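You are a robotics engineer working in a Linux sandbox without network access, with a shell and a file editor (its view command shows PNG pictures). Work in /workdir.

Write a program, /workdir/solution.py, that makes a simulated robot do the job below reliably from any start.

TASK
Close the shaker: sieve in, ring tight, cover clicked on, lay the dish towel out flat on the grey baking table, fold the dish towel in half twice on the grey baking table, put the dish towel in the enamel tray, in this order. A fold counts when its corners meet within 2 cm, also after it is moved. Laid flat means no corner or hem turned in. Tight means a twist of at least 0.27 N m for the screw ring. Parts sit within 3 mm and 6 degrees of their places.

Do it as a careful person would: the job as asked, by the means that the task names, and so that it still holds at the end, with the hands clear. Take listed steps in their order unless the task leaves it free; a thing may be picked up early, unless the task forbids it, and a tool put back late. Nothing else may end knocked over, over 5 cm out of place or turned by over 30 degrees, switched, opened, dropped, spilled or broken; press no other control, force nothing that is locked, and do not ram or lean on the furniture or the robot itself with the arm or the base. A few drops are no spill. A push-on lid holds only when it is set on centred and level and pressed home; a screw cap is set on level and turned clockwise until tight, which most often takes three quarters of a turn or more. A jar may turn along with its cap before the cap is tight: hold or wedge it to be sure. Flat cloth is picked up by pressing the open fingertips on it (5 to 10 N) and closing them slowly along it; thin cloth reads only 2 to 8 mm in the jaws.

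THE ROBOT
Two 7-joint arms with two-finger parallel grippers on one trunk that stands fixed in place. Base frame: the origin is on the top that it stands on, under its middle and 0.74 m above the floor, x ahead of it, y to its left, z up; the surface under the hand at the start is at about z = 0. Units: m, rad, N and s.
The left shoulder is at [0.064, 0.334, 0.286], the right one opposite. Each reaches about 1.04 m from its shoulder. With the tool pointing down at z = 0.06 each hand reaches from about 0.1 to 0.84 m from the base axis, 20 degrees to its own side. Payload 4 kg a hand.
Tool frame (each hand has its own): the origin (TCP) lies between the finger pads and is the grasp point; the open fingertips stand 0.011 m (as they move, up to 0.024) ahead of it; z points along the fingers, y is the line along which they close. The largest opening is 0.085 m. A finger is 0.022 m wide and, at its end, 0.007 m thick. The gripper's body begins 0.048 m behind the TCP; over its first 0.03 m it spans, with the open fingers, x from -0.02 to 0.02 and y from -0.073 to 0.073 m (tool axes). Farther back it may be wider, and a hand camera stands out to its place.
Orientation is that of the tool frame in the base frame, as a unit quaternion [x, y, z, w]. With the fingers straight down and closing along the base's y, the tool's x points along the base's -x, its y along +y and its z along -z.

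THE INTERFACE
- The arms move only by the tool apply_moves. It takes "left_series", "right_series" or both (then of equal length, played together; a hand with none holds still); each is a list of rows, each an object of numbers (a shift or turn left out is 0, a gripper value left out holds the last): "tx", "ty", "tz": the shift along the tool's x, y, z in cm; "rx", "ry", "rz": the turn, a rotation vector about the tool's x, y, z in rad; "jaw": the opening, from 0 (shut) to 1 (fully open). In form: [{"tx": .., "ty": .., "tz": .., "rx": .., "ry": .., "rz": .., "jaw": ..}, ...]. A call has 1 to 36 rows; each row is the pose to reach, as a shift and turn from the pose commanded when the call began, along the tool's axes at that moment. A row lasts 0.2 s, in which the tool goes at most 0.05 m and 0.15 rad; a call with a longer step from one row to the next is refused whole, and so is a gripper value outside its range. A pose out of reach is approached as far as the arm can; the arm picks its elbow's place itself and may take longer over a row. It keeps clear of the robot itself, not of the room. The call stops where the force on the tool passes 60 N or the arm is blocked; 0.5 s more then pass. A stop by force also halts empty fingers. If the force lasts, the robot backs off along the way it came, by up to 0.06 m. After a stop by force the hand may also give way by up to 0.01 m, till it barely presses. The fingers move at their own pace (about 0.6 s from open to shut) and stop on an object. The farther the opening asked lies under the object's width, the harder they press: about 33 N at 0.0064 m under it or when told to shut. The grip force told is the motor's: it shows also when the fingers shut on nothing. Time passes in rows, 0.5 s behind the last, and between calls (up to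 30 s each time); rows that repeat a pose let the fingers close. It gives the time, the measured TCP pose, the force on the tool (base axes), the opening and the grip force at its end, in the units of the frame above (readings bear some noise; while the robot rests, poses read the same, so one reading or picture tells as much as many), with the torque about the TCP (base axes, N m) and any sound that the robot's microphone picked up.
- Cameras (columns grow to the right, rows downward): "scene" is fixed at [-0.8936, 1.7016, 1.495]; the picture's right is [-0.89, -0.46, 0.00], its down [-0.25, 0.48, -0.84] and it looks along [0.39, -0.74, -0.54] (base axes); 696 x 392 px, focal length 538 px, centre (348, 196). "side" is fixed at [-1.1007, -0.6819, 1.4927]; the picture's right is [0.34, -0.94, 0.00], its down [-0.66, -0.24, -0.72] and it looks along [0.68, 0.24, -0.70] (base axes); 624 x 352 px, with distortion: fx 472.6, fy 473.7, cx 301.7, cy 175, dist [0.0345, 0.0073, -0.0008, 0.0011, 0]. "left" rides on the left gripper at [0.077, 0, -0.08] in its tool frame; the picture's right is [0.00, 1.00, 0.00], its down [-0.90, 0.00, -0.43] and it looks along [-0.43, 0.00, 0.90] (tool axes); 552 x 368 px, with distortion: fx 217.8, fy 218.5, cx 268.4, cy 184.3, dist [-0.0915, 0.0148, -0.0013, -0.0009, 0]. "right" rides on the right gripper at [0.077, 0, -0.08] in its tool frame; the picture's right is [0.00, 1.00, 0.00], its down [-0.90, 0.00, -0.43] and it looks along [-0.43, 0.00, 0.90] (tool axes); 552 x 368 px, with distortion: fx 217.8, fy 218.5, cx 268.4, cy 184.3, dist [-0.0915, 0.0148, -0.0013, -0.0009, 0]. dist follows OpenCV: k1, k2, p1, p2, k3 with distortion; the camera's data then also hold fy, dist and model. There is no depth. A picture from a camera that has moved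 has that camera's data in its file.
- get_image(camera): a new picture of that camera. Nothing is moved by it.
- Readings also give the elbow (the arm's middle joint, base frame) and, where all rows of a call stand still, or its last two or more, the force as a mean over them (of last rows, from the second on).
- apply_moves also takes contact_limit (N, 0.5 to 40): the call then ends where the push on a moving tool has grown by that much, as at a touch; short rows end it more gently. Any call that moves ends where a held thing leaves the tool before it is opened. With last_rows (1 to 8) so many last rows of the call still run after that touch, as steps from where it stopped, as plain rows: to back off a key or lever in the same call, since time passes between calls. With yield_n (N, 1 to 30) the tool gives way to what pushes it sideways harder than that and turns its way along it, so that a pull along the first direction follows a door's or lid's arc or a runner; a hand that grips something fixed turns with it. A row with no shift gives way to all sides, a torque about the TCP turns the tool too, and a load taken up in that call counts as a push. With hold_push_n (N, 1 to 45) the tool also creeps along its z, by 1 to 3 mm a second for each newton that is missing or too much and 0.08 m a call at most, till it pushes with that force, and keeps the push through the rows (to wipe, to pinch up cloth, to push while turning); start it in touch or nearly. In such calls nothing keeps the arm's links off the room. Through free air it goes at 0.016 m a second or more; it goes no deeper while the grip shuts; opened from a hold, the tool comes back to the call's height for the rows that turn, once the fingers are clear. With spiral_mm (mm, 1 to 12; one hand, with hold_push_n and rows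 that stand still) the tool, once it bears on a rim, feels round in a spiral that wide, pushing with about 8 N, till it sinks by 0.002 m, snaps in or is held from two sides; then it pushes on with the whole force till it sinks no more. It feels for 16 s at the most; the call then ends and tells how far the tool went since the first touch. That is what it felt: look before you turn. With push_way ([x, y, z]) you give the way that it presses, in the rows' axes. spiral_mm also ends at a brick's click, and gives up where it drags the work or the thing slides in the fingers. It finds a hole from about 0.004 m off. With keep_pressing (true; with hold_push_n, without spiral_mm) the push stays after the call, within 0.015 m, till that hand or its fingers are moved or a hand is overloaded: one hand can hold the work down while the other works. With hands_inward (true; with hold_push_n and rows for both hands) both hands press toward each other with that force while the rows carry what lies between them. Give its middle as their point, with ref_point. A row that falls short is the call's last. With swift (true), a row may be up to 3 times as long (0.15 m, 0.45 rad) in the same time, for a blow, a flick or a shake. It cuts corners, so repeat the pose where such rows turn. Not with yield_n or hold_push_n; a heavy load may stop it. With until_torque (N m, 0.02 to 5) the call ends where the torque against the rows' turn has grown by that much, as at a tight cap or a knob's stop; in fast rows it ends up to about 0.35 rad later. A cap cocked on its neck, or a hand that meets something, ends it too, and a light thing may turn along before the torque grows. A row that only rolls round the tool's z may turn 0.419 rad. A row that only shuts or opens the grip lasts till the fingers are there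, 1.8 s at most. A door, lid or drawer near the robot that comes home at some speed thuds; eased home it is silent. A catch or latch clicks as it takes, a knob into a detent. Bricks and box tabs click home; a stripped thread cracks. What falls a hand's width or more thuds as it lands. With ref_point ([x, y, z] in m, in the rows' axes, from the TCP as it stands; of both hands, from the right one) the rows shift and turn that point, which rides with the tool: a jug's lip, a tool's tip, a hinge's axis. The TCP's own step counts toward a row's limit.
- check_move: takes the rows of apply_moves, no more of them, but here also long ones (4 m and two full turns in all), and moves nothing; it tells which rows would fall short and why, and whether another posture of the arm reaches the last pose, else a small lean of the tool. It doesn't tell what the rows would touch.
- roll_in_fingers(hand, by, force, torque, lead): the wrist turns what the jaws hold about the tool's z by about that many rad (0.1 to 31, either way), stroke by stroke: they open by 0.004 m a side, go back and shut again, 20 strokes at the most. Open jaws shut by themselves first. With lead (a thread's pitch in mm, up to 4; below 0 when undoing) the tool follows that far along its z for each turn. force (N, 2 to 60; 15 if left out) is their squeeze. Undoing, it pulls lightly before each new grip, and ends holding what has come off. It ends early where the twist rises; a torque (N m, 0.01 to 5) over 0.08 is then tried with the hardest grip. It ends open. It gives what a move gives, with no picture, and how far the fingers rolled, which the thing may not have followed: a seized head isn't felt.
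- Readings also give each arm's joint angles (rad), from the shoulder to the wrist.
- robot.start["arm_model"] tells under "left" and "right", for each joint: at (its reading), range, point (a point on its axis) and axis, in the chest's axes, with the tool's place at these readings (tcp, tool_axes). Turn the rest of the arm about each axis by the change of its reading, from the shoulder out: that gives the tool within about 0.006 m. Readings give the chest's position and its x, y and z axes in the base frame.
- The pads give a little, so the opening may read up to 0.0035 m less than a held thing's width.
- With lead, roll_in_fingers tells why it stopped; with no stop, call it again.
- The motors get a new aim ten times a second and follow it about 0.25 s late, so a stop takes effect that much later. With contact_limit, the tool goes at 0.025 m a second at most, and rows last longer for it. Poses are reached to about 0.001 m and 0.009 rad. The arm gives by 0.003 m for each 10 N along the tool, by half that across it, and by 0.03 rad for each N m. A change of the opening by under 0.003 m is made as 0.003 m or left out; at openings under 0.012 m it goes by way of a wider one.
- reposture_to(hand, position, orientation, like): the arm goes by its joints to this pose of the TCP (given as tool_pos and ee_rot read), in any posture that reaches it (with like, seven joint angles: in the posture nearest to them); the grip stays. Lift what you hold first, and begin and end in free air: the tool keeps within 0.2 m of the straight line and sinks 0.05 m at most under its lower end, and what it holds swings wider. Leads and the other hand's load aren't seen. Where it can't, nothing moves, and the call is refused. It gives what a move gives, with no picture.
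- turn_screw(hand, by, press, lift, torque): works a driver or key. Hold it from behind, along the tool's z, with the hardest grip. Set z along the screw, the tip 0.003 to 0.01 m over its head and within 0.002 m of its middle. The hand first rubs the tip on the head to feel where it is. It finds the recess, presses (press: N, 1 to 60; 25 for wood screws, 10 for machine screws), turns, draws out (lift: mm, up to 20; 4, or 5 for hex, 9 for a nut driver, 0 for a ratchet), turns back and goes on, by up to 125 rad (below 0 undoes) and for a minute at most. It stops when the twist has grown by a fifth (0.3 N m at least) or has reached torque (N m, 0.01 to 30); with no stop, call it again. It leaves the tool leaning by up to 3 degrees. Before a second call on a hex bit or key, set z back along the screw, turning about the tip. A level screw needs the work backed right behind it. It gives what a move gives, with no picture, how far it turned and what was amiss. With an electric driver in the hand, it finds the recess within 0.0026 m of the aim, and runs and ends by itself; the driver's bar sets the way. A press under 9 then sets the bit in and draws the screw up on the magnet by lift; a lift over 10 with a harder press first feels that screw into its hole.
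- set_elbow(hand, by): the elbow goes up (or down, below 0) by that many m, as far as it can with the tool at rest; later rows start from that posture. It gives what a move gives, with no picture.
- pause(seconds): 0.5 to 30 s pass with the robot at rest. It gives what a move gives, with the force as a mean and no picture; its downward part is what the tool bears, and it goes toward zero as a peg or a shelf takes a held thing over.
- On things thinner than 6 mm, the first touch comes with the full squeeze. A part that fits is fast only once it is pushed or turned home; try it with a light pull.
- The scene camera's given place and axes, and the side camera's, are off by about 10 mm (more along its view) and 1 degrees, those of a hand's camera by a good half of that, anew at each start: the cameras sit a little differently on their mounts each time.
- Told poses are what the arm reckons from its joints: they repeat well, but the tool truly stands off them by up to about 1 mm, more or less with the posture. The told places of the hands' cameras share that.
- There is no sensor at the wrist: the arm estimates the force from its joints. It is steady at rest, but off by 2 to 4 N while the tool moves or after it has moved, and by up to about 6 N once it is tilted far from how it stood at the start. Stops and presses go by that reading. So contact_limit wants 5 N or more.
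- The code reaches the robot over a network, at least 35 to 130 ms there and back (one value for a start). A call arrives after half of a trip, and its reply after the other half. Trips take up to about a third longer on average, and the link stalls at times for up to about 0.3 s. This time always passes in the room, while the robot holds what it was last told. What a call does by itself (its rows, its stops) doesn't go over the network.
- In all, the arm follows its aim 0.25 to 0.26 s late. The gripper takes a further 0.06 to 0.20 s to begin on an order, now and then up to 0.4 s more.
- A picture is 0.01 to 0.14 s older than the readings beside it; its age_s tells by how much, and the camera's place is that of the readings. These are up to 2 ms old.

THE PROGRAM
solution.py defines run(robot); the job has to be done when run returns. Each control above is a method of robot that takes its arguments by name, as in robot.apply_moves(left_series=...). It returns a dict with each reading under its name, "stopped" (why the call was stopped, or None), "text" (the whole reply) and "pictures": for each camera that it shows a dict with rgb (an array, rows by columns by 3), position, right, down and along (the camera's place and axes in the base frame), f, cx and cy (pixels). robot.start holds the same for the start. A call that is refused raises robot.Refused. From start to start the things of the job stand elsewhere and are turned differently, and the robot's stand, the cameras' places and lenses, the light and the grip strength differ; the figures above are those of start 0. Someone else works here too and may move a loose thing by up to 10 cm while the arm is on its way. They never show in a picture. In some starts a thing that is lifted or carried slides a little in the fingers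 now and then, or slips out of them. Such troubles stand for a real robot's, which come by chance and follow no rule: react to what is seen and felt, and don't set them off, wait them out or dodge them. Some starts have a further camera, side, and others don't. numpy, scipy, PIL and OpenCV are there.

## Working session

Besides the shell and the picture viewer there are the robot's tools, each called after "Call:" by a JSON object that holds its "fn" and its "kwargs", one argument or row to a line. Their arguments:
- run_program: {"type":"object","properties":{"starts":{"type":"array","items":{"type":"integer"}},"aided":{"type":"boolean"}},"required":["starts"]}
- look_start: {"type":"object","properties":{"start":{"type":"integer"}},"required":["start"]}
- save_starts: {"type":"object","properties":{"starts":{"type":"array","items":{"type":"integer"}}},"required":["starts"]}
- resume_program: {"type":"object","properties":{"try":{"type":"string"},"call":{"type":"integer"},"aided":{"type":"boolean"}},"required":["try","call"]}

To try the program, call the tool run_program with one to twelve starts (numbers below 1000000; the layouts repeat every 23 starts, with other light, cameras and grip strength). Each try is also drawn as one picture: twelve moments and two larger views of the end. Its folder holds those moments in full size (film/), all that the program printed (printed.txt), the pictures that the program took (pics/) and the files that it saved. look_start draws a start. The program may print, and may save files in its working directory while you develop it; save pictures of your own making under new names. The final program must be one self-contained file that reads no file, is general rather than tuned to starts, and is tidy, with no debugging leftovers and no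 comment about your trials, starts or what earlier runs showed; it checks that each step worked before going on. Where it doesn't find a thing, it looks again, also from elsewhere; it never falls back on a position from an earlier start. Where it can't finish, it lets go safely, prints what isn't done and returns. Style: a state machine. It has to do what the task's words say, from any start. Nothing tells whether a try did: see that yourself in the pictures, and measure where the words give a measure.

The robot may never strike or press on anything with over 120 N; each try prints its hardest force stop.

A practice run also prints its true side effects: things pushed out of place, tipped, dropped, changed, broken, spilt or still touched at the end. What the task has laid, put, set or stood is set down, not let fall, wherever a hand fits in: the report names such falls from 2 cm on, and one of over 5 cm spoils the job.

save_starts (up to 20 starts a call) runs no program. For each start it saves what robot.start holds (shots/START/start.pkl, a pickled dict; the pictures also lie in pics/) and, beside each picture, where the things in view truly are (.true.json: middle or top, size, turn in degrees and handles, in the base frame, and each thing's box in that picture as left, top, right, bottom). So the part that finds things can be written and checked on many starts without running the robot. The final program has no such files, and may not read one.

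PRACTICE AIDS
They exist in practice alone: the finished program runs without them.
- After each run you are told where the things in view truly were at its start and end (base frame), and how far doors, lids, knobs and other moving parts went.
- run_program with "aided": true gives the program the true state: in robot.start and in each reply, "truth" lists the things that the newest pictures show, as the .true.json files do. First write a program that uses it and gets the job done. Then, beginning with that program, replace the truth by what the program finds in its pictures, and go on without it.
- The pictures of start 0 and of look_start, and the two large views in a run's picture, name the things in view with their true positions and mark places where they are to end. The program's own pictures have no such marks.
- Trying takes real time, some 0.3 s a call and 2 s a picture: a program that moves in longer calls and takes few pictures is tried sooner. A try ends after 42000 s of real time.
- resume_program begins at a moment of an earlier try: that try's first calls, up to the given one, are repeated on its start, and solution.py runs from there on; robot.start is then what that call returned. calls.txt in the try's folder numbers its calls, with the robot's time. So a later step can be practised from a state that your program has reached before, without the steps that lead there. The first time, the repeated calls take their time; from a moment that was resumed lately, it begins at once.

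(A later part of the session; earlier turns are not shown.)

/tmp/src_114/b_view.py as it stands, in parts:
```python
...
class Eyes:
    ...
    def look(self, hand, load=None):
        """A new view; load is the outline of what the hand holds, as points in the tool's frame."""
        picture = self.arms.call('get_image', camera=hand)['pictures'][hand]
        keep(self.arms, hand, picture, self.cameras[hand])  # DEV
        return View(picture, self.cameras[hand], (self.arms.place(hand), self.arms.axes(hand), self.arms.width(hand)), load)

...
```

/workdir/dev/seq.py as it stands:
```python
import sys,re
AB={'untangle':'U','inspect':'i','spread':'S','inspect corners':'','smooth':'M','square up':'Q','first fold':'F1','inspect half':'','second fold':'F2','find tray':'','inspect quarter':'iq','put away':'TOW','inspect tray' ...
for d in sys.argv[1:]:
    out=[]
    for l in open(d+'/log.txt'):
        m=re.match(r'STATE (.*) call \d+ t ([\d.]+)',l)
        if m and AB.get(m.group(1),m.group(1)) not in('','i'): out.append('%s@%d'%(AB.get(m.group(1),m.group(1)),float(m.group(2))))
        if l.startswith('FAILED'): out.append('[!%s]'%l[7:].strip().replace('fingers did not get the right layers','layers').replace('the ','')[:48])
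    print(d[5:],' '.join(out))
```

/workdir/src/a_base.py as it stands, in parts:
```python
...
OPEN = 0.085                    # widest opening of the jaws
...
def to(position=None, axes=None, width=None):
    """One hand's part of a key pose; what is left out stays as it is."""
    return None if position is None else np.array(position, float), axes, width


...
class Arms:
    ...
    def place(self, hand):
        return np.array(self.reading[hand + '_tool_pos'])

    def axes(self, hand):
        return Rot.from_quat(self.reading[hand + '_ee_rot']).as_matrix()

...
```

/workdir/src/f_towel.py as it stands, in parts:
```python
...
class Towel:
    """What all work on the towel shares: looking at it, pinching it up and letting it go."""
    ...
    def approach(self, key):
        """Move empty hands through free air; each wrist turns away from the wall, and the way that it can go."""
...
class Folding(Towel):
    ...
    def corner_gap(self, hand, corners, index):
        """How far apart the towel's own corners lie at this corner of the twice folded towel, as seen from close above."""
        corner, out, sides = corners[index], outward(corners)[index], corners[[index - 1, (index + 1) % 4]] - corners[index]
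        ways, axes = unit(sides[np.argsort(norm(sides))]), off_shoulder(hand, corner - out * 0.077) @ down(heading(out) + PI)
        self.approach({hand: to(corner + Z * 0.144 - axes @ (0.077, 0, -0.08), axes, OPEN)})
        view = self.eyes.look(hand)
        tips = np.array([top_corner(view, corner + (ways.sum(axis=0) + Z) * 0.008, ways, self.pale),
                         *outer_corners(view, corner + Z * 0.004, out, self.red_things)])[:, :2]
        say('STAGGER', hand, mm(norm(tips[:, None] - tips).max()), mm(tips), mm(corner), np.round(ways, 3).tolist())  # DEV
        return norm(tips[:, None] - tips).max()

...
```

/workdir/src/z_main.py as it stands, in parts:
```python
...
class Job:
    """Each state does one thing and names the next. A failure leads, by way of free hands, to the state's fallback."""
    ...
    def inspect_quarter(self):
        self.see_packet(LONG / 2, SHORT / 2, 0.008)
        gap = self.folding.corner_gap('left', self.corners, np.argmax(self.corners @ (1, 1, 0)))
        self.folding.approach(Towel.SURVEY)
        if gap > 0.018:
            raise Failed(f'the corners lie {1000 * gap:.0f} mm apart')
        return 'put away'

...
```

View /tmp/m.png

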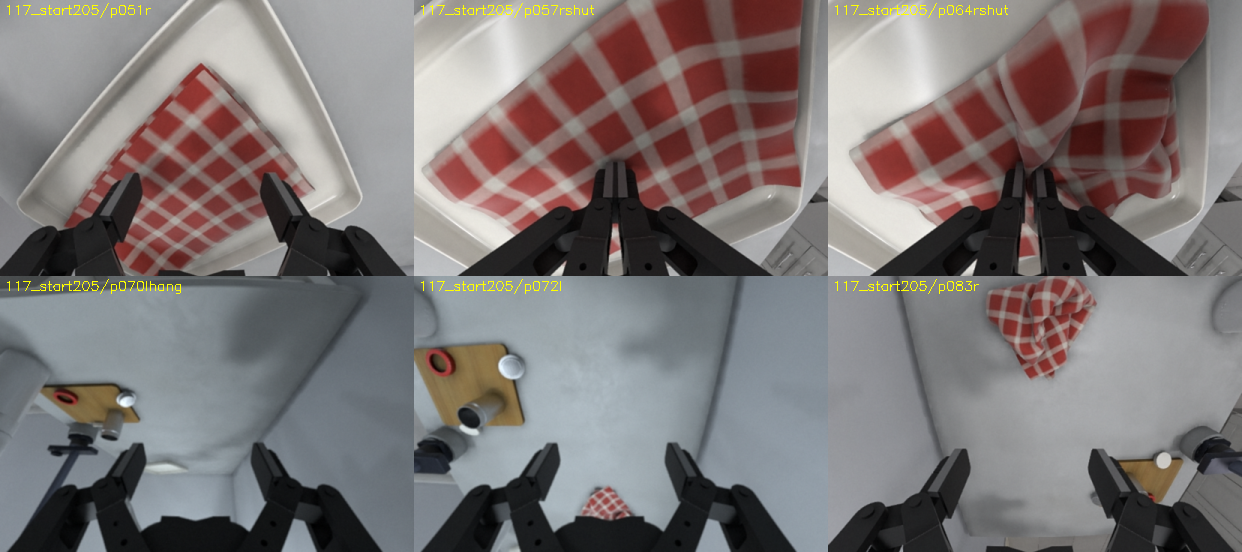

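```bash
cd /workdir; python3 - <<'EOF'
def sub(f,a,b):
    s=open(f).read(); assert s.count(a)==1,(f,a,s.count(a)); open(f,'w').write(s.replace(a,b))
T='src/f_towel.py'; M='src/z_main.py'
sub(T,"""        self.approach({hand: to(corner + Z * 0.144 - axes @ (0.077, 0, -0.08), axes, OPEN)})
        view = self.eyes.look(hand)
""","""        before = to(self.arms.place(hand), self.arms.axes(hand))
        self.approach({hand: to(corner + Z * 0.144 - axes @ (0.077, 0, -0.08), axes, OPEN)})
        view = self.eyes.look(hand)
        self.approach({hand: before})
""")
sub(M,"""        self.folding.approach(Towel.SURVEY)
        if gap""","""        if gap""")
EOF
cat > dev/t.py <<'EOF'
def run(robot):
    job=Job(robot); job.until=1000; job.run()
EOF
python3 dev/build.py dev/t.py; python3 dev/lint.py; cp -r src /tmp/src_118
```

```text
CALL 2154 cv2.line(im, (int(q[1]), int(q[0])), (int(r[1]), int(r[0])), (255, 255, 255) if tip.angle < 1.9 else (0, 0, 0)
unused: ['peek', 'restore', 'setup']
```

Call:
{"fn": "run_program", "kwargs": {
  "starts": [400,401,402,403,404,405,406,407,408,409,410,411],
  "aided": true
}}

```text
start 400: the program crashed; ended at 459 s after 254 calls; force stops 0; side effects: none; picture: runs/118_start400/film.png
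truly, at the start (base frame, m): sieve top middle [0.241, 0.228, 0.022], turned 9.0 degrees; screw ring middle [0.009, 0.194, 0.018], turned 60.0 degrees; dust cover middle [0.08, 0.115, 0.019], turned -90.0 degrees; dish towel middle [0.192, -0.187, 0.032], its own corners [[0.292, -0.253, 0.001], [0.152, -0.182, 0.001], [0.053, -0.187, 0.001], [0.256, -0.223, 0.039]], 14% lying open; grey baking table top [0.33, -0.23, 0.0], turned 90.0 degrees; towel tray top [0.172, -0.652, 0.004], turned -71.0 degrees; enamel tray middle [0.172, -0.652, 0.014], turned -71.0 degrees; shaker can middle [0.195, 0.125, 0.055], turned -90.0 degrees
truly, at the end (base frame, m): sieve top middle [0.198, 0.125, 0.101], turned -66.0 degrees; screw ring middle [0.198, 0.125, 0.094], turned 128.0 degrees; dust cover middle [0.198, 0.125, 0.108], turned -120.0 degrees; dish towel middle [0.499, 0.002, 0.001], its own corners [[0.662, -0.241, 0.003], [0.675, 0.237, 0.004], [0.338, 0.254, 0.001], [0.32, -0.236, 0.001]], 99% lying open; grey baking table top [0.33, -0.23, 0.0], turned 90.0 degrees; towel tray top [0.172, -0.652, 0.004], turned -71.0 degrees; shaker can middle [0.198, 0.125, 0.055], turned -105.0 degrees; small drying board middle [0.135, 0.16, 0.006], turned -90.0 degrees
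Traceback (most recent call last):
numpy._core._exceptions._UFuncOutputCastingError: Cannot cast ufunc 'multiply' output from dtype('float64') to dtype('bool') with casting rule 'same_kind'

During handling of the above exception, another exception occurred:

Traceback (most recent call last):
  File "solution.py", line 2183, in run
    job=Job(robot); job.until=1000; job.run()
                                    ~~~~~~~^^
  File "solution.py", line 1967, in run
    name = state.action()
  File "solution.py", line 2068, in first_fold
    self.folding.first_fold(self.outline, self.corners)
    ~~~~~~~~~~~~~~~~~~~~~~~^^^^^^^^^^^^^^^^^^^^^^^^^^^^
  File "solution.py", line 1834, in first_fold
    say('PALE', self.pale)  # DEV
    ~~~^^^^^^^^^^^^^^^^^^^
  File "solution.py", line 28, in say
    print(*[np.round(x, 4).tolist() if isinstance(x, (np.ndarray, float)) else x for x in a], file=_log[0])  # DEV
            ~~~~~~~~^^^^^^
numpy._core._exceptions._UFuncOutputCastingError: Cannot cast ufunc 'multiply' output from dtype('float64') to dtype('bool') with casting rule 'same_kind'

start 401: the program crashed; ended at 417 s after 222 calls; force stops 0; side effects: none; picture: runs/118_start401/film.png
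truly, at the start (base frame, m): sieve top middle [0.222, 0.224, 0.022], turned 30.0 degrees; screw ring middle [0.019, 0.167, 0.02], turned -67.0 degrees; dust cover middle [0.111, 0.092, 0.019], turned 30.0 degrees; dish towel middle [0.215, -0.18, 0.029], its own corners [[0.274, -0.283, 0.001], [0.179, -0.166, 0.001], [0.077, -0.135, 0.001], [0.304, -0.244, 0.036]], 16% lying open; grey baking table top [0.33, -0.23, 0.0], turned 90.0 degrees; towel tray top [0.129, -0.595, 0.004], turned -89.0 degrees; enamel tray middle [0.129, -0.595, 0.014], turned -89.0 degrees
truly, at the end (base frame, m): sieve top middle [0.192, 0.123, 0.1], turned -103.0 degrees; screw ring middle [0.192, 0.122, 0.094], turned 49.0 degrees; dust cover middle [0.192, 0.122, 0.109], turned -1.0 degrees; dish towel middle [0.504, -0.004, 0.001], its own corners [[0.677, -0.245, 0.013], [0.668, 0.247, 0.005], [0.331, 0.237, 0.005], [0.34, -0.256, 0.001]], 100% lying open; grey baking table top [0.33, -0.23, 0.0], turned 90.0 degrees; towel tray top [0.129, -0.595, 0.004], turned -89.0 degrees; shaker can middle [0.192, 0.122, 0.055], turned -102.0 degrees
truly, parts that move: pink mailer left inner wall turns from 90 (shut) to 0 (open) degrees: 0 at the start, 0 to 0 on the way, 0 at the end; pink mailer left front ear turns from 90 (shut) to 0 (open) degrees: -0 at the start, -0 to -0 on the way, -0 at the end; pink mailer right outer wall turns from 90 (shut) to 0 (open) degrees: -0 at the start, -0 to -0 on the way, -0 at the end; pink mailer back wall turns from 90 (shut) to 0 (open) degrees: -0 at the start, -0 to -0 on the way, -0 at the end; pink mailer front wall turns from 90 (shut) to 0 (open) degrees: 0 at the start, 0 to 0 on the way, 0 at the end; pink mailer right inner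 wall turns from 90 (shut) to 0 (open) degrees: 0 at the start, 0 to 0 on the way, 0 at the end; pink mailer left back ear turns from 90 (shut) to 0 (open) degrees: 0 at the start, 0 to 0 on the way, 0 at the end; pink mailer lid turns from 90 (shut) to 0 (open) degrees: -0 at the start, -0 to -0 on the way, -0 at the end
Traceback (most recent call last):
numpy._core._exceptions._UFuncOutputCastingError: Cannot cast ufunc 'multiply' output from dtype('float64') to dtype('bool') with casting rule 'same_kind'

During handling of the above exception, another exception occurred:

Traceback (most recent call last):
  File "solution.py", line 2183, in run
    job=Job(robot); job.until=1000; job.run()
                                    ~~~~~~~^^
  File "solution.py", line 1967, in run
    name = state.action()
  File "solution.py", line 2068, in first_fold
    self.folding.first_fold(self.outline, self.corners)
    ~~~~~~~~~~~~~~~~~~~~~~~^^^^^^^^^^^^^^^^^^^^^^^^^^^^
  File "solution.py", line 1834, in first_fold
    say('PALE', self.pale)  # DEV
    ~~~^^^^^^^^^^^^^^^^^^^
  File "solution.py", line 28, in say
    print(*[np.round(x, 4).tolist() if isinstance(x, (np.ndarray, float)) else x for x in a], file=_log[0])  # DEV
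            ~~~~~~~~^^^^^^
numpy._core._exceptions._UFuncOutputCastingError: Cannot cast ufunc 'multiply' output from dtype('float64') to dtype('bool') with casting rule 'same_kind'

start 402: the program crashed; ended at 440 s after 245 calls; force stops 0; side effects: none; picture: runs/118_start402/film.png
truly, at the start (base frame, m): sieve top middle [0.218, 0.235, 0.022], turned -178.0 degrees; screw ring middle [0.005, 0.157, 0.017], turned 34.0 degrees; dust cover middle [0.103, 0.096, 0.019], turned 86.0 degrees; dish towel middle [0.235, -0.176, 0.029], its own corners [[0.303, -0.28, 0.001], [0.201, -0.161, 0.001], [0.111, -0.14, 0.001], [0.3, -0.235, 0.033]], 15% lying open; grey baking table top [0.33, -0.23, 0.0], turned 90.0 degrees; towel tray top [0.138, -0.6, 0.004], turned -111.0 degrees
truly, at the end (base frame, m): sieve top middle [0.197, 0.125, 0.1], turned 167.0 degrees; screw ring middle [0.197, 0.125, 0.094], turned 89.0 degrees; dust cover middle [0.197, 0.125, 0.108], turned 56.0 degrees; dish towel middle [0.495, -0.002, 0.001], its own corners [[0.659, -0.25, 0.007], [0.667, 0.24, 0.001], [0.322, 0.246, 0.002], [0.327, -0.244, 0.001]], 100% lying open; grey baking table top [0.33, -0.23, 0.0], turned 90.0 degrees; towel tray top [0.138, -0.6, 0.004], turned -111.0 degrees; shaker can middle [0.197, 0.125, 0.055], turned -103.0 degrees; small drying board middle [0.135, 0.16, 0.006], turned -90.0 degrees
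Traceback (most recent call last):
numpy._core._exceptions._UFuncOutputCastingError: Cannot cast ufunc 'multiply' output from dtype('float64') to dtype('bool') with casting rule 'same_kind'

During handling of the above exception, another exception occurred:

Traceback (most recent call last):
  File "solution.py", line 2183, in run
    job=Job(robot); job.until=1000; job.run()
                                    ~~~~~~~^^
  File "solution.py", line 1967, in run
    name = state.action()
  File "solution.py", line 2068, in first_fold
    self.folding.first_fold(self.outline, self.corners)
    ~~~~~~~~~~~~~~~~~~~~~~~^^^^^^^^^^^^^^^^^^^^^^^^^^^^
  File "solution.py", line 1834, in first_fold
    say('PALE', self.pale)  # DEV
    ~~~^^^^^^^^^^^^^^^^^^^
  File "solution.py", line 28, in say
    print(*[np.round(x, 4).tolist() if isinstance(x, (np.ndarray, float)) else x for x in a], file=_log[0])  # DEV
            ~~~~~~~~^^^^^^
numpy._core._exceptions._UFuncOutputCastingError: Cannot cast ufunc 'multiply' output from dtype('float64') to dtype('bool') with casting rule 'same_kind'

start 403: the program crashed; ended at 378 s after 198 calls; force stops 0; side effects: none; picture: runs/118_start403/film.png
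truly, at the start (base frame, m): sieve top middle [0.224, 0.229, 0.022], turned 156.0 degrees; screw ring middle [0.1, 0.175, 0.02], turned -76.0 degrees; dust cover middle [0.105, 0.076, 0.019], turned 52.0 degrees; dish towel middle [0.217, -0.214, 0.024], its own corners [[0.298, -0.321, 0.001], [0.182, -0.218, 0.001], [0.099, -0.218, 0.01], [0.297, -0.241, 0.032]], 18% lying open; grey baking table top [0.33, -0.23, 0.0], turned 90.0 degrees; towel tray top [0.125, -0.637, 0.004], turned -85.0 degrees
truly, at the end (base frame, m): sieve top middle [0.198, 0.123, 0.101], turned 39.0 degrees; screw ring middle [0.199, 0.122, 0.094], turned 74.0 degrees; dust cover middle [0.199, 0.122, 0.108], turned 22.0 degrees; dish towel middle [0.511, 0.0, 0.001], its own corners [[0.691, -0.231, 0.009], [0.676, 0.248, 0.001], [0.336, 0.244, 0.009], [0.35, -0.251, 0.001]], 99% lying open; grey baking table top [0.33, -0.23, 0.0], turned 90.0 degrees; towel tray top [0.125, -0.637, 0.004], turned -85.0 degrees; shaker can middle [0.199, 0.122, 0.055], turned -102.0 degrees; small drying board middle [0.135, 0.16, 0.006], turned -90.0 degrees
truly, parts that move: pink mailer left inner wall turns from 90 (shut) to 0 (open) degrees: 0 at the start, 0 to 0 on the way, 0 at the end; pink mailer left front ear turns from 90 (shut) to 0 (open) degrees: -0 at the start, -0 to -0 on the way, -0 at the end; pink mailer left outer wall turns from 90 (shut) to 0 (open) degrees: 0 at the start, 0 to 0 on the way, 0 at the end; pink mailer front wall turns from 90 (shut) to 0 (open) degrees: 0 at the start, 0 to 0 on the way, 0 at the end; pink mailer back wall turns from 90 (shut) to 0 (open) degrees: -0 at the start, -0 to -0 on the way, -0 at the end; pink mailer lid turns from 90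 (shut) to 0 (open) degrees: -0 at the start, -0 to -0 on the way, -0 at the end; pink mailer left back ear turns from 90 (shut) to 0 (open) degrees: 0 at the start, 0 to 0 on the way, 0 at the end; pink mailer left lid wing turns from 90 (shut) to 0 (open) degrees: 0 at the start, 0 to 0 on the way, 0 at the end
Traceback (most recent call last):
numpy._core._exceptions._UFuncOutputCastingError: Cannot cast ufunc 'multiply' output from dtype('float64') to dtype('bool') with casting rule 'same_kind'

During handling of the above exception, another exception occurred:

Traceback (most recent call last):
  File "solution.py", line 2183, in run
    job=Job(robot); job.until=1000; job.run()
                                    ~~~~~~~^^
  File "solution.py", line 1967, in run
    name = state.action()
  File "solution.py", line 2068, in first_fold
    self.folding.first_fold(self.outline, self.corners)
    ~~~~~~~~~~~~~~~~~~~~~~~^^^^^^^^^^^^^^^^^^^^^^^^^^^^
  File "solution.py", line 1834, in first_fold
    say('PALE', self.pale)  # DEV
    ~~~^^^^^^^^^^^^^^^^^^^
  File "solution.py", line 28, in say
    print(*[np.round(x, 4).tolist() if isinstance(x, (np.ndarray, float)) else x for x in a], file=_log[0])  # DEV
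            ~~~~~~~~^^^^^^
numpy._core._exceptions._UFuncOutputCastingError: Cannot cast ufunc 'multiply' output from dtype('float64') to dtype('bool') with casting rule 'same_kind'

start 404: the program crashed; ended at 938 s after 665 calls; force stops 0; side effects: none; picture: runs/118_start404/film.png
truly, at the start (base frame, m): sieve top middle [0.141, 0.271, 0.017], turned 0.0 degrees; screw ring middle [0.011, 0.184, 0.019], turned -29.0 degrees; dust cover middle [0.114, 0.098, 0.019], turned 15.0 degrees; dish towel middle [0.21, -0.258, 0.029], its own corners [[0.297, -0.342, 0.001], [0.182, -0.25, 0.001], [0.075, -0.234, 0.001], [0.28, -0.319, 0.028]], 15% lying open; grey baking table top [0.33, -0.23, 0.0], turned 90.0 degrees; towel tray top [0.177, -0.62, 0.004], turned -79.0 degrees
truly, at the end (base frame, m): sieve top middle [0.196, 0.125, 0.1], turned -119.0 degrees; screw ring middle [0.196, 0.124, 0.094], turned 27.0 degrees; dust cover middle [0.196, 0.124, 0.108], turned -15.0 degrees; dish towel middle [0.488, 0.003, 0.001], its own corners [[0.664, -0.235, 0.005], [0.64, 0.249, 0.008], [0.31, 0.243, 0.002], [0.323, -0.247, 0.001]], 100% lying open; grey baking table top [0.33, -0.23, 0.0], turned 90.0 degrees; towel tray top [0.177, -0.62, 0.004], turned -79.0 degrees; shaker can middle [0.196, 0.124, 0.055], turned -103.0 degrees; small drying board middle [0.135, 0.16, 0.006], turned -90.0 degrees
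truly, parts that move: pink mailer left inner wall turns from 90 (shut) to 0 (open) degrees: 0 at the start, 0 to 0 on the way, 0 at the end; pink mailer left front ear turns from 90 (shut) to 0 (open) degrees: -0 at the start, -0 to -0 on the way, -0 at the end; pink mailer left outer wall turns from 90 (shut) to 0 (open) degrees: 0 at the start, 0 to 0 on the way, 0 at the end; pink mailer right outer wall turns from 90 (shut) to 0 (open) degrees: -0 at the start, -0 to -0 on the way, -0 at the end; pink mailer right front ear turns from 90 (shut) to 0 (open) degrees: -0 at the start, -0 to -0 on the way, -0 at the end; pink mailer right back ear turns from 90 (shut) to 0 (open) degrees: 0 at the start, 0 to 0 on the way, 0 at the end; pink mailer right inner wall turns from 90 (shut) to 0 (open) degrees: 0 at the start, 0 to 0 on the way, 0 at the end; pink mailer front wall turns from 90 (shut) to 0 (open) degrees: 0 at the start, 0 to 0 on the way, 0 at the end
Traceback (most recent call last):
numpy._core._exceptions._UFuncOutputCastingError: Cannot cast ufunc 'multiply' output from dtype('float64') to dtype('bool') with casting rule 'same_kind'

During handling of the above exception, another exception occurred:

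Traceback (most recent call last):
  File "solution.py", line 2183, in run
    job=Job(robot); job.until=1000; job.run()
                                    ~~~~~~~^^
  File "solution.py", line 1967, in run
    name = state.action()
  File "solution.py", line 2068, in first_fold
    self.folding.first_fold(self.outline, self.corners)
    ~~~~~~~~~~~~~~~~~~~~~~~^^^^^^^^^^^^^^^^^^^^^^^^^^^^
  File "solution.py", line 1834, in first_fold
    say('PALE', self.pale)  # DEV
    ~~~^^^^^^^^^^^^^^^^^^^
  File "solution.py", line 28, in say
    print(*[np.round(x, 4).tolist() if isinstance(x, (np.ndarray, float)) else x for x in a], file=_log[0])  # DEV
            ~~~~~~~~^^^^^^
numpy._core._exceptions._UFuncOutputCastingError: Cannot cast ufunc 'multiply' output from dtype('float64') to dtype('bool') with casting rule 'same_kind'

start 405: the program crashed; ended at 488 s after 292 calls; force stops 0; side effects: none; picture: runs/118_start405/film.png
truly, at the start (base frame, m): sieve top middle [0.19, 0.212, 0.022], turned -90.0 degrees; screw ring middle [0.004, 0.161, 0.016], turned -64.0 degrees; dust cover middle [0.109, 0.119, 0.019], turned -86.0 degrees; dish towel middle [0.195, -0.155, 0.029], its own corners [[0.267, -0.262, 0.001], [0.159, -0.15, 0.001], [0.08, -0.134, 0.004], [0.257, -0.211, 0.052]], 16% lying open; grey baking table top [0.33, -0.23, 0.0], turned 90.0 degrees; towel tray top [0.105, -0.662, 0.004], turned -93.0 degrees
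truly, at the end (base frame, m): sieve top middle [0.196, 0.125, 0.101], turned 108.0 degrees; screw ring middle [0.196, 0.125, 0.094], turned -4.0 degrees; dust cover middle [0.196, 0.125, 0.108], turned -116.0 degrees; dish towel middle [0.498, -0.005, 0.001], its own corners [[0.331, -0.247, 0.001], [0.329, 0.242, 0.001], [0.67, 0.237, 0.003], [0.669, -0.249, 0.008]], 99% lying open; grey baking table top [0.33, -0.23, 0.0], turned 90.0 degrees; towel tray top [0.105, -0.662, 0.004], turned -93.0 degrees; shaker can middle [0.196, 0.125, 0.055], turned -102.0 degrees
truly, parts that move: pink mailer left inner wall turns from 90 (shut) to 0 (open) degrees: 0 at the start, 0 to 0 on the way, 0 at the end; pink mailer left front ear turns from 90 (shut) to 0 (open) degrees: -0 at the start, -0 to -0 on the way, -0 at the end; pink mailer left outer wall turns from 90 (shut) to 0 (open) degrees: 0 at the start, 0 to 0 on the way, 0 at the end; pink mailer back wall turns from 90 (shut) to 0 (open) degrees: -0 at the start, -0 to -0 on the way, -0 at the end; pink mailer left back ear turns from 90 (shut) to 0 (open) degrees: 0 at the start, 0 to 0 on the way, 0 at the end; pink mailer lid turns from 90 (shut) to 0 (open) degrees: -0 at the start, -0 to -0 on the way, -0 at the end; pink mailer left lid wing turns from 90 (shut) to 0 (open) degrees: 0 at the start, 0 to 0 on the way, 0 at the end
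Traceback (most recent call last):
numpy._core._exceptions._UFuncOutputCastingError: Cannot cast ufunc 'multiply' output from dtype('float64') to dtype('bool') with casting rule 'same_kind'

During handling of the above exception, another exception occurred:

Traceback (most recent call last):
  File "solution.py", line 2183, in run
    job=Job(robot); job.until=1000; job.run()
                                    ~~~~~~~^^
  File "solution.py", line 1967, in run
    name = state.action()
  File "solution.py", line 2068, in first_fold
    self.folding.first_fold(self.outline, self.corners)
    ~~~~~~~~~~~~~~~~~~~~~~~^^^^^^^^^^^^^^^^^^^^^^^^^^^^
  File "solution.py", line 1834, in first_fold
    say('PALE', self.pale)  # DEV
    ~~~^^^^^^^^^^^^^^^^^^^
  File "solution.py", line 28, in say
    print(*[np.round(x, 4).tolist() if isinstance(x, (np.ndarray, float)) else x for x in a], file=_log[0])  # DEV
            ~~~~~~~~^^^^^^
numpy._core._exceptions._UFuncOutputCastingError: Cannot cast ufunc 'multiply' output from dtype('float64') to dtype('bool') with casting rule 'same_kind'

start 406: the program ran to its end; ended at 504 s after 331 calls; force stops 0; side effects: none; picture: runs/118_start406/film.png
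truly, at the start (base frame, m): sieve top middle [0.228, 0.206, 0.022], turned -36.0 degrees; screw ring middle [0.033, 0.193, 0.02], turned 97.0 degrees; dust cover middle [0.122, 0.12, 0.019], turned 79.0 degrees; dish towel middle [0.218, -0.209, 0.027], its own corners [[0.302, -0.312, 0.001], [0.182, -0.199, 0.001], [0.099, -0.188, 0.001], [0.271, -0.249, 0.039]], 16% lying open; grey baking table top [0.33, -0.23, 0.0], turned 90.0 degrees; towel tray top [0.149, -0.6, 0.004], turned -98.0 degrees; enamel tray middle [0.149, -0.6, 0.014], turned -98.0 degrees
truly, at the end (base frame, m): sieve top middle [0.193, 0.128, 0.101], turned 174.0 degrees; screw ring middle [0.193, 0.128, 0.094], turned -128.0 degrees; dust cover middle [0.193, 0.128, 0.11], turned 79.0 degrees; dish towel middle [0.218, -0.209, 0.027], its own corners [[0.302, -0.312, 0.001], [0.182, -0.199, 0.001], [0.099, -0.188, 0.001], [0.271, -0.249, 0.039]], 16% lying open; grey baking table top [0.33, -0.23, 0.0], turned 90.0 degrees; towel tray top [0.149, -0.6, 0.004], turned -98.0 degrees; shaker can middle [0.193, 0.128, 0.055], turned -103.0 degrees; small drying board middle [0.133, 0.164, 0.006], turned -90.0 degrees
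truly, parts that move: pink mailer left front ear turns from 90 (shut) to 0 (open) degrees: -0 at the start, -0 to -0 on the way, -0 at the end
cover, at 205 s: the can is not in sight
cover, at 257 s: the can cannot be made out
cover, at 317 s: the can is not in sight
cover, at 353 s: the can is not in sight
cover, at 403 s: the can cannot be made out
cover, at 461 s: the can is not in sight
cover, at 496 s: the can is not in sight
Not done: cover clicked on, towel laid flat, first fold, second fold, towel in the tray

start 407: the program crashed; ended at 540 s after 340 calls; force stops 0; side effects: none; picture: runs/118_start407/film.png
truly, at the start (base frame, m): sieve top middle [0.13, 0.218, 0.022], turned 110.0 degrees; dust cover middle [0.262, 0.214, 0.016], turned 16.0 degrees; dish towel middle [0.158, -0.199, 0.024], its own corners [[0.228, -0.318, 0.001], [0.122, -0.196, 0.001], [0.014, -0.17, 0.001], [0.248, -0.248, 0.044]], 18% lying open; grey baking table top [0.33, -0.23, 0.0], turned 90.0 degrees; towel tray top [0.158, -0.66, 0.004], turned -68.0 degrees; enamel tray middle [0.158, -0.66, 0.014], turned -68.0 degrees
truly, at the end (base frame, m): sieve top middle [0.195, 0.125, 0.101], turned 75.0 degrees; screw ring middle [0.195, 0.125, 0.094], turned -28.0 degrees; dust cover middle [0.195, 0.125, 0.108], turned 74.0 degrees; dish towel middle [0.504, -0.003, 0.001], its own corners [[0.684, -0.235, 0.007], [0.662, 0.247, 0.004], [0.323, 0.233, 0.001], [0.346, -0.256, 0.001]], 99% lying open; grey baking table top [0.33, -0.23, 0.0], turned 90.0 degrees; towel tray top [0.158, -0.66, 0.004], turned -68.0 degrees; shaker can middle [0.195, 0.125, 0.055], turned -95.0 degrees; small drying board middle [0.135, 0.16, 0.006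], turned -90.0 degrees
truly, parts that move: pink mailer left inner wall turns from 90 (shut) to 0 (open) degrees: 0 at the start, 0 to 0 on the way, 0 at the end; pink mailer left outer wall turns from 90 (shut) to 0 (open) degrees: 0 at the start, 0 to 0 on the way, 0 at the end; pink mailer left front ear turns from 90 (shut) to 0 (open) degrees: -0 at the start, -0 to -0 on the way, -0 at the end; pink mailer front wall turns from 90 (shut) to 0 (open) degrees: 0 at the start, 0 to 0 on the way, 0 at the end; pink mailer back wall turns from 90 (shut) to 0 (open) degrees: -0 at the start, -0 to -0 on the way, -0 at the end; pink mailer lid turns from 90 (shut) to 0 (open) degrees: -0 at the start, -0 to -0 on the way, -0 at the end; pink mailer left back ear turns from 90 (shut) to 0 (open) degrees: 0 at the start, 0 to 0 on the way, 0 at the end; pink mailer left lid wing turns from 90 (shut) to 0 (open) degrees: 0 at the start, 0 to 0 on the way, 0 at the end
Traceback (most recent call last):
numpy._core._exceptions._UFuncOutputCastingError: Cannot cast ufunc 'multiply' output from dtype('float64') to dtype('bool') with casting rule 'same_kind'

During handling of the above exception, another exception occurred:

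Traceback (most recent call last):
  File "solution.py", line 2183, in run
    job=Job(robot); job.until=1000; job.run()
                                    ~~~~~~~^^
  File "solution.py", line 1967, in run
    name = state.action()
  File "solution.py", line 2068, in first_fold
    self.folding.first_fold(self.outline, self.corners)
    ~~~~~~~~~~~~~~~~~~~~~~~^^^^^^^^^^^^^^^^^^^^^^^^^^^^
  File "solution.py", line 1834, in first_fold
    say('PALE', self.pale)  # DEV
    ~~~^^^^^^^^^^^^^^^^^^^
  File "solution.py", line 28, in say
    print(*[np.round(x, 4).tolist() if isinstance(x, (np.ndarray, float)) else x for x in a], file=_log[0])  # DEV
            ~~~~~~~~^^^^^^
numpy._core._exceptions._UFuncOutputCastingError: Cannot cast ufunc 'multiply' output from dtype('float64') to dtype('bool') with casting rule 'same_kind'

start 408: the program crashed; ended at 530 s after 290 calls; force stops 0; side effects: none; picture: runs/118_start408/film.png
truly, at the start (base frame, m): sieve top middle [0.241, 0.22, 0.022], turned 167.0 degrees; screw ring middle [0.113, 0.213, 0.02], turned -166.0 degrees; dust cover middle [0.096, 0.129, 0.019], turned 103.0 degrees; dish towel middle [0.151, -0.221, 0.029], its own corners [[0.255, -0.288, 0.001], [0.116, -0.236, 0.001], [0.011, -0.237, 0.001], [0.252, -0.252, 0.048]], 16% lying open; grey baking table top [0.33, -0.23, 0.0], turned 90.0 degrees; towel tray top [0.176, -0.661, 0.004], turned -65.0 degrees; enamel tray middle [0.176, -0.661, 0.014], turned -65.0 degrees; shaker can middle [0.195, 0.125, 0.055], turned -90.0 degrees
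truly, at the end (base frame, m): sieve top middle [0.199, 0.126, 0.1], turned 93.0 degrees; screw ring middle [0.2, 0.126, 0.094], turned -36.0 degrees; dust cover middle [0.2, 0.126, 0.109], turned 72.0 degrees; dish towel middle [0.499, 0.006, 0.001], its own corners [[0.331, -0.242, 0.001], [0.327, 0.251, 0.001], [0.667, 0.252, 0.009], [0.671, -0.237, 0.004]], 100% lying open; grey baking table top [0.33, -0.23, 0.0], turned 90.0 degrees; towel tray top [0.176, -0.661, 0.004], turned -65.0 degrees; shaker can middle [0.2, 0.126, 0.055], turned -103.0 degrees; small drying board middle [0.135, 0.16, 0.006], turned -90.0 degrees
truly, parts that move: pink mailer left inner wall turns from 90 (shut) to 0 (open) degrees: 0 at the start, 0 to 0 on the way, 0 at the end; pink mailer left front ear turns from 90 (shut) to 0 (open) degrees: -0 at the start, -0 to -0 on the way, -0 at the end; pink mailer front wall turns from 90 (shut) to 0 (open) degrees: 0 at the start, 0 to 0 on the way, 0 at the end; pink mailer back wall turns from 90 (shut) to 0 (open) degrees: -0 at the start, -0 to -0 on the way, -0 at the end; pink mailer left outer wall turns from 90 (shut) to 0 (open) degrees: 0 at the start, 0 to 0 on the way, 0 at the end; pink mailer left back ear turns from 90 (shut) to 0 (open) degrees: 0 at the start, 0 to 0 on the way, 0 at the end; pink mailer lid turns from 90 (shut) to 0 (open) degrees: -0 at the start, -0 to -0 on the way, -0 at the end; pink mailer left lid wing turns from 90 (shut) to 0 (open) degrees: 0 at the start, 0 to 0 on the way, 0 at the end
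Traceback (most recent call last):
numpy._core._exceptions._UFuncOutputCastingError: Cannot cast ufunc 'multiply' output from dtype('float64') to dtype('bool') with casting rule 'same_kind'

During handling of the above exception, another exception occurred:

Traceback (most recent call last):
  File "solution.py", line 2183, in run
    job=Job(robot); job.until=1000; job.run()
                                    ~~~~~~~^^
  File "solution.py", line 1967, in run
    name = state.action()
  File "solution.py", line 2068, in first_fold
    self.folding.first_fold(self.outline, self.corners)
    ~~~~~~~~~~~~~~~~~~~~~~~^^^^^^^^^^^^^^^^^^^^^^^^^^^^
  File "solution.py", line 1834, in first_fold
    say('PALE', self.pale)  # DEV
    ~~~^^^^^^^^^^^^^^^^^^^
  File "solution.py", line 28, in say
    print(*[np.round(x, 4).tolist() if isinstance(x, (np.ndarray, float)) else x for x in a], file=_log[0])  # DEV
            ~~~~~~~~^^^^^^
numpy._core._exceptions._UFuncOutputCastingError: Cannot cast ufunc 'multiply' output from dtype('float64') to dtype('bool') with casting rule 'same_kind'

start 409: the program ran to its end; ended at 1045 s after 584 calls; force stops 0; side effects: none; picture: runs/118_start409/film.png
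truly, at the start (base frame, m): sieve top middle [0.242, 0.208, 0.022], turned -134.0 degrees; dust cover middle [0.1, 0.191, 0.019], turned 166.0 degrees; dish towel middle [0.236, -0.25, 0.028], its own corners [[0.321, -0.333, 0.001], [0.207, -0.238, 0.001], [0.109, -0.24, 0.001], [0.331, -0.291, 0.032]], 14% lying open; grey baking table top [0.33, -0.23, 0.0], turned 90.0 degrees; towel tray top [0.133, -0.56, 0.004], turned -91.0 degrees
truly, at the end (base frame, m): sieve top middle [0.195, 0.124, 0.101], turned 93.0 degrees; screw ring middle [0.196, 0.124, 0.094], turned 135.0 degrees; dust cover middle [0.196, 0.123, 0.108], turned 135.0 degrees; dish towel middle [0.565, 0.013, 0.005], its own corners [[0.655, 0.282, 0.013], [0.398, -0.112, 0.016], [0.595, -0.278, 0.005], [0.462, 0.119, 0.001]], 55% lying open; grey baking table top [0.33, -0.23, 0.0], turned 90.0 degrees; towel tray top [0.133, -0.56, 0.004], turned -91.0 degrees; shaker can middle [0.196, 0.124, 0.055], turned -103.0 degrees
truly, parts that move: pink mailer left inner wall turns from 90 (shut) to 0 (open) degrees: 0 at the start, 0 to 0 on the way, 0 at the end; pink mailer left front ear turns from 90 (shut) to 0 (open) degrees: -0 at the start, -0 to -0 on the way, -0 at the end; pink mailer right outer wall turns from 90 (shut) to 0 (open) degrees: -0 at the start, -0 to -0 on the way, -0 at the end; pink mailer right back ear turns from 90 (shut) to 0 (open) degrees: 0 at the start, 0 to 0 on the way, 0 at the end; pink mailer back wall turns from 90 (shut) to 0 (open) degrees: -0 at the start, -0 to -0 on the way, -0 at the end; pink mailer right front ear turns from 90 (shut) to 0 (open) degrees: -0 at the start, -0 to -0 on the way, -0 at the end; pink mailer front wall turns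 from 90 (shut) to 0 (open) degrees: 0 at the start, 0 to 0 on the way, 0 at the end; pink mailer right lid wing turns from 90 (shut) to 0 (open) degrees: 0 at the start, 0 to 0 on the way, 0 at the end
ring, at 75 s: the ring is not where it lay
untangle, at 326 s: the left hand does not hold the towel
spread, at 472 s: stopped in row 20 (left hand): the held thing left the tool; the commanded pose is now the measured one
spread, at 920 s: stopped in row 15 (right hand): the held thing left the tool; the commanded pose is now the measured one

start 410: the program crashed; ended at 528 s after 294 calls; force stops 0; side effects: none; picture: runs/118_start410/film.png
truly, at the start (base frame, m): sieve top middle [0.217, 0.224, 0.022], turned -157.0 degrees; screw ring middle [0.032, 0.219, 0.02], turned 66.0 degrees; dust cover middle [0.122, 0.115, 0.019], turned -5.0 degrees; dish towel middle [0.122, -0.193, 0.03], its own corners [[0.192, -0.29, 0.001], [0.091, -0.173, 0.001], [-0.004, -0.155, 0.001], [0.176, -0.261, 0.035]], 14% lying open; grey baking table top [0.33, -0.23, 0.0], turned 90.0 degrees; towel tray top [0.115, -0.653, 0.004], turned -89.0 degrees; shaker can middle [0.195, 0.125, 0.055], turned -90.0 degrees
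truly, at the end (base frame, m): sieve top middle [0.196, 0.125, 0.101], turned 70.0 degrees; screw ring middle [0.195, 0.125, 0.094], turned -161.0 degrees; dust cover middle [0.195, 0.125, 0.108], turned -19.0 degrees; dish towel middle [0.513, 0.01, 0.001], its own corners [[0.339, -0.235, 0.001], [0.351, 0.258, 0.001], [0.685, 0.247, 0.016], [0.68, -0.232, 0.001]], 100% lying open; grey baking table top [0.33, -0.23, 0.0], turned 90.0 degrees; towel tray top [0.115, -0.653, 0.004], turned -89.0 degrees; shaker can middle [0.195, 0.125, 0.055], turned -103.0 degrees; small drying board middle [0.135, 0.161, 0.006], turned -90.0 degrees
Traceback (most recent call last):
numpy._core._exceptions._UFuncOutputCastingError: Cannot cast ufunc 'multiply' output from dtype('float64') to dtype('bool') with casting rule 'same_kind'

During handling of the above exception, another exception occurred:

Traceback (most recent call last):
  File "solution.py", line 2183, in run
    job=Job(robot); job.until=1000; job.run()
                                    ~~~~~~~^^
  File "solution.py", line 1967, in run
    name = state.action()
  File "solution.py", line 2068, in first_fold
    self.folding.first_fold(self.outline, self.corners)
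    ~~~~~~~~~~~~~~~~~~~~~~~^^^^^^^^^^^^^^^^^^^^^^^^^^^^
  File "solution.py", line 1834, in first_fold
    say('PALE', self.pale)  # DEV
    ~~~^^^^^^^^^^^^^^^^^^^
  File "solution.py", line 28, in say
    print(*[np.round(x, 4).tolist() if isinstance(x, (np.ndarray, float)) else x for x in a], file=_log[0])  # DEV
            ~~~~~~~~^^^^^^
numpy._core._exceptions._UFuncOutputCastingError: Cannot cast ufunc 'multiply' output from dtype('float64') to dtype('bool') with casting rule 'same_kind'

start 411: the program crashed; ended at 560 s after 320 calls; force stops 0; side effects: none; picture: runs/118_start411/film.png
truly, at the start (base frame, m): sieve top middle [0.19, 0.212, 0.022], turned -90.0 degrees; screw ring middle [0.034, 0.197, 0.02], turned 20.0 degrees; dust cover middle [0.263, 0.199, 0.016], turned 64.0 degrees; dish towel middle [0.23, -0.211, 0.029], its own corners [[0.331, -0.274, 0.001], [0.193, -0.222, 0.001], [0.074, -0.234, 0.001], [0.334, -0.224, 0.05]], 16% lying open; grey baking table top [0.33, -0.23, 0.0], turned 90.0 degrees; towel tray top [0.138, -0.641, 0.004], turned -85.0 degrees
truly, at the end (base frame, m): sieve top middle [0.193, 0.126, 0.1], turned 116.0 degrees; screw ring middle [0.193, 0.125, 0.094], turned 156.0 degrees; dust cover middle [0.193, 0.125, 0.108], turned 120.0 degrees; dish towel middle [0.498, -0.017, 0.001], its own corners [[0.662, -0.27, 0.001], [0.675, 0.223, 0.001], [0.334, 0.236, 0.008], [0.323, -0.254, 0.001]], 100% lying open; grey baking table top [0.33, -0.23, 0.0], turned 90.0 degrees; towel tray top [0.138, -0.641, 0.004], turned -85.0 degrees; shaker can middle [0.193, 0.125, 0.055], turned -94.0 degrees
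truly, parts that move: pink mailer left inner wall turns from 90 (shut) to 0 (open) degrees: 0 at the start, 0 to 0 on the way, 0 at the end; pink mailer left outer wall turns from 90 (shut) to 0 (open) degrees: 0 at the start, 0 to 0 on the way, 0 at the end; pink mailer left front ear turns from 90 (shut) to 0 (open) degrees: -0 at the start, -0 to -0 on the way, -0 at the end; pink mailer back wall turns from 90 (shut) to 0 (open) degrees: -0 at the start, -0 to -0 on the way, -0 at the end; pink mailer right outer wall turns from 90 (shut) to 0 (open) degrees: -0 at the start, -0 to -0 on the way, -0 at the end; pink mailer front wall turns from 90 (shut) to 0 (open) degrees: 0 at the start, 0 to 0 on the way, 0 at the end; pink mailer left back ear turns from 90 (shut) to 0 (open) degrees: 0 at the start, 0 to 0 on the way, 0 at the end; pink mailer lid turns from 90 (shut) to 0 (open) degrees: -0 at the start, -0 to -0 on the way, -0 at the end
Traceback (most recent call last):
numpy._core._exceptions._UFuncOutputCastingError: Cannot cast ufunc 'multiply' output from dtype('float64') to dtype('bool') with casting rule 'same_kind'

During handling of the above exception, another exception occurred:

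Traceback (most recent call last):
  File "solution.py", line 2183, in run
    job=Job(robot); job.until=1000; job.run()
                                    ~~~~~~~^^
  File "solution.py", line 1967, in run
    name = state.action()
  File "solution.py", line 2068, in first_fold
    self.folding.first_fold(self.outline, self.corners)
    ~~~~~~~~~~~~~~~~~~~~~~~^^^^^^^^^^^^^^^^^^^^^^^^^^^^
  File "solution.py", line 1834, in first_fold
    say('PALE', self.pale)  # DEV
    ~~~^^^^^^^^^^^^^^^^^^^
  File "solution.py", line 28, in say
    print(*[np.round(x, 4).tolist() if isinstance(x, (np.ndarray, float)) else x for x in a], file=_log[0])  # DEV
            ~~~~~~~~^^^^^^
numpy._core._exceptions._UFuncOutputCastingError: Cannot cast ufunc 'multiply' output from dtype('float64') to dtype('bool') with casting rule 'same_kind'
```

```bash
cd /workdir; python3 dev/seq.py runs/118_start* | cut -c1-700; python3 dev/stack.py runs/118_start* | cut -c1-150
```

```text
118_start400 look@0 sieve@34 ring@60 cover@187 U@256 S@337 S@372 M@413 Q@443 F1@458
118_start401 look@0 sieve@35 ring@67 cover@177 U@249 S@340 M@369 Q@400 F1@416
118_start402 look@0 sieve@36 ring@62 cover@184 U@252 S@342 S@382 M@412 F1@440
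118_start403 look@0 sieve@35 ring@64 cover@171 U@239 S@291 M@328 Q@345 Q@361 F1@377
118_start404 look@0 sieve@34 ring@92 cover@212 U@276 S@353 M@390 S@438 M@468 S@516 M@544 S@599 M@630 S@702 M@731 S@778 M@813 S@870 M@896 F1@937
118_start405 look@0 sieve@34 ring@65 cover@193 U@265 S@322 M@360 Q@390 S@407 M@436 F1@487
118_start406 look@0 sieve@35 ring@66 cover@170 [!cover can is not in sight] cover@212 [!cover can cannot be made out] cover@259 [!cover can is not in sight] cover@324 [!cover can is not in sight] cover@360 [!cover can cannot be made out] cover@405 [!cover can is not in sight] cover@468 [!cover can is not in sight] cover@503
118_start407 look@0 sieve@34 ring@59 cover@178 U@267 S@341 M@383 S@417 M@441 S@470 M@494 Q@523 F1@539
118_start408 look@0 sieve@34 ring@61 cover@169 U@239 U@322 U@372 S@428 M@467 Q@497 Q@513 F1@529
118_start409 look@0 sieve@37 ring@67 [!ring ring is not where it lay] ring@76 cover@192 U@265 [!untangle left hand does not hold towel] S@330 S@368 M@392 S@458 [!spread stopped in row 20 (left hand): held thing] U@485 U@579 S@731 S@780 S@810 S@843 S@875 S@903 [!spread stopped in row 15 (right hand): held thin] S@932 U@961
118_start410 look@0 sieve@35 ring@66 cover@166 U@235 U@318 S@416 M@452 Q@496 Q@512 F1@528
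118_start411 look@0 sieve@34 ring@65 cover@168 U@255 U@335 S@383 M@421 S@446 M@481 Q@526 Q@543 F1@559
```

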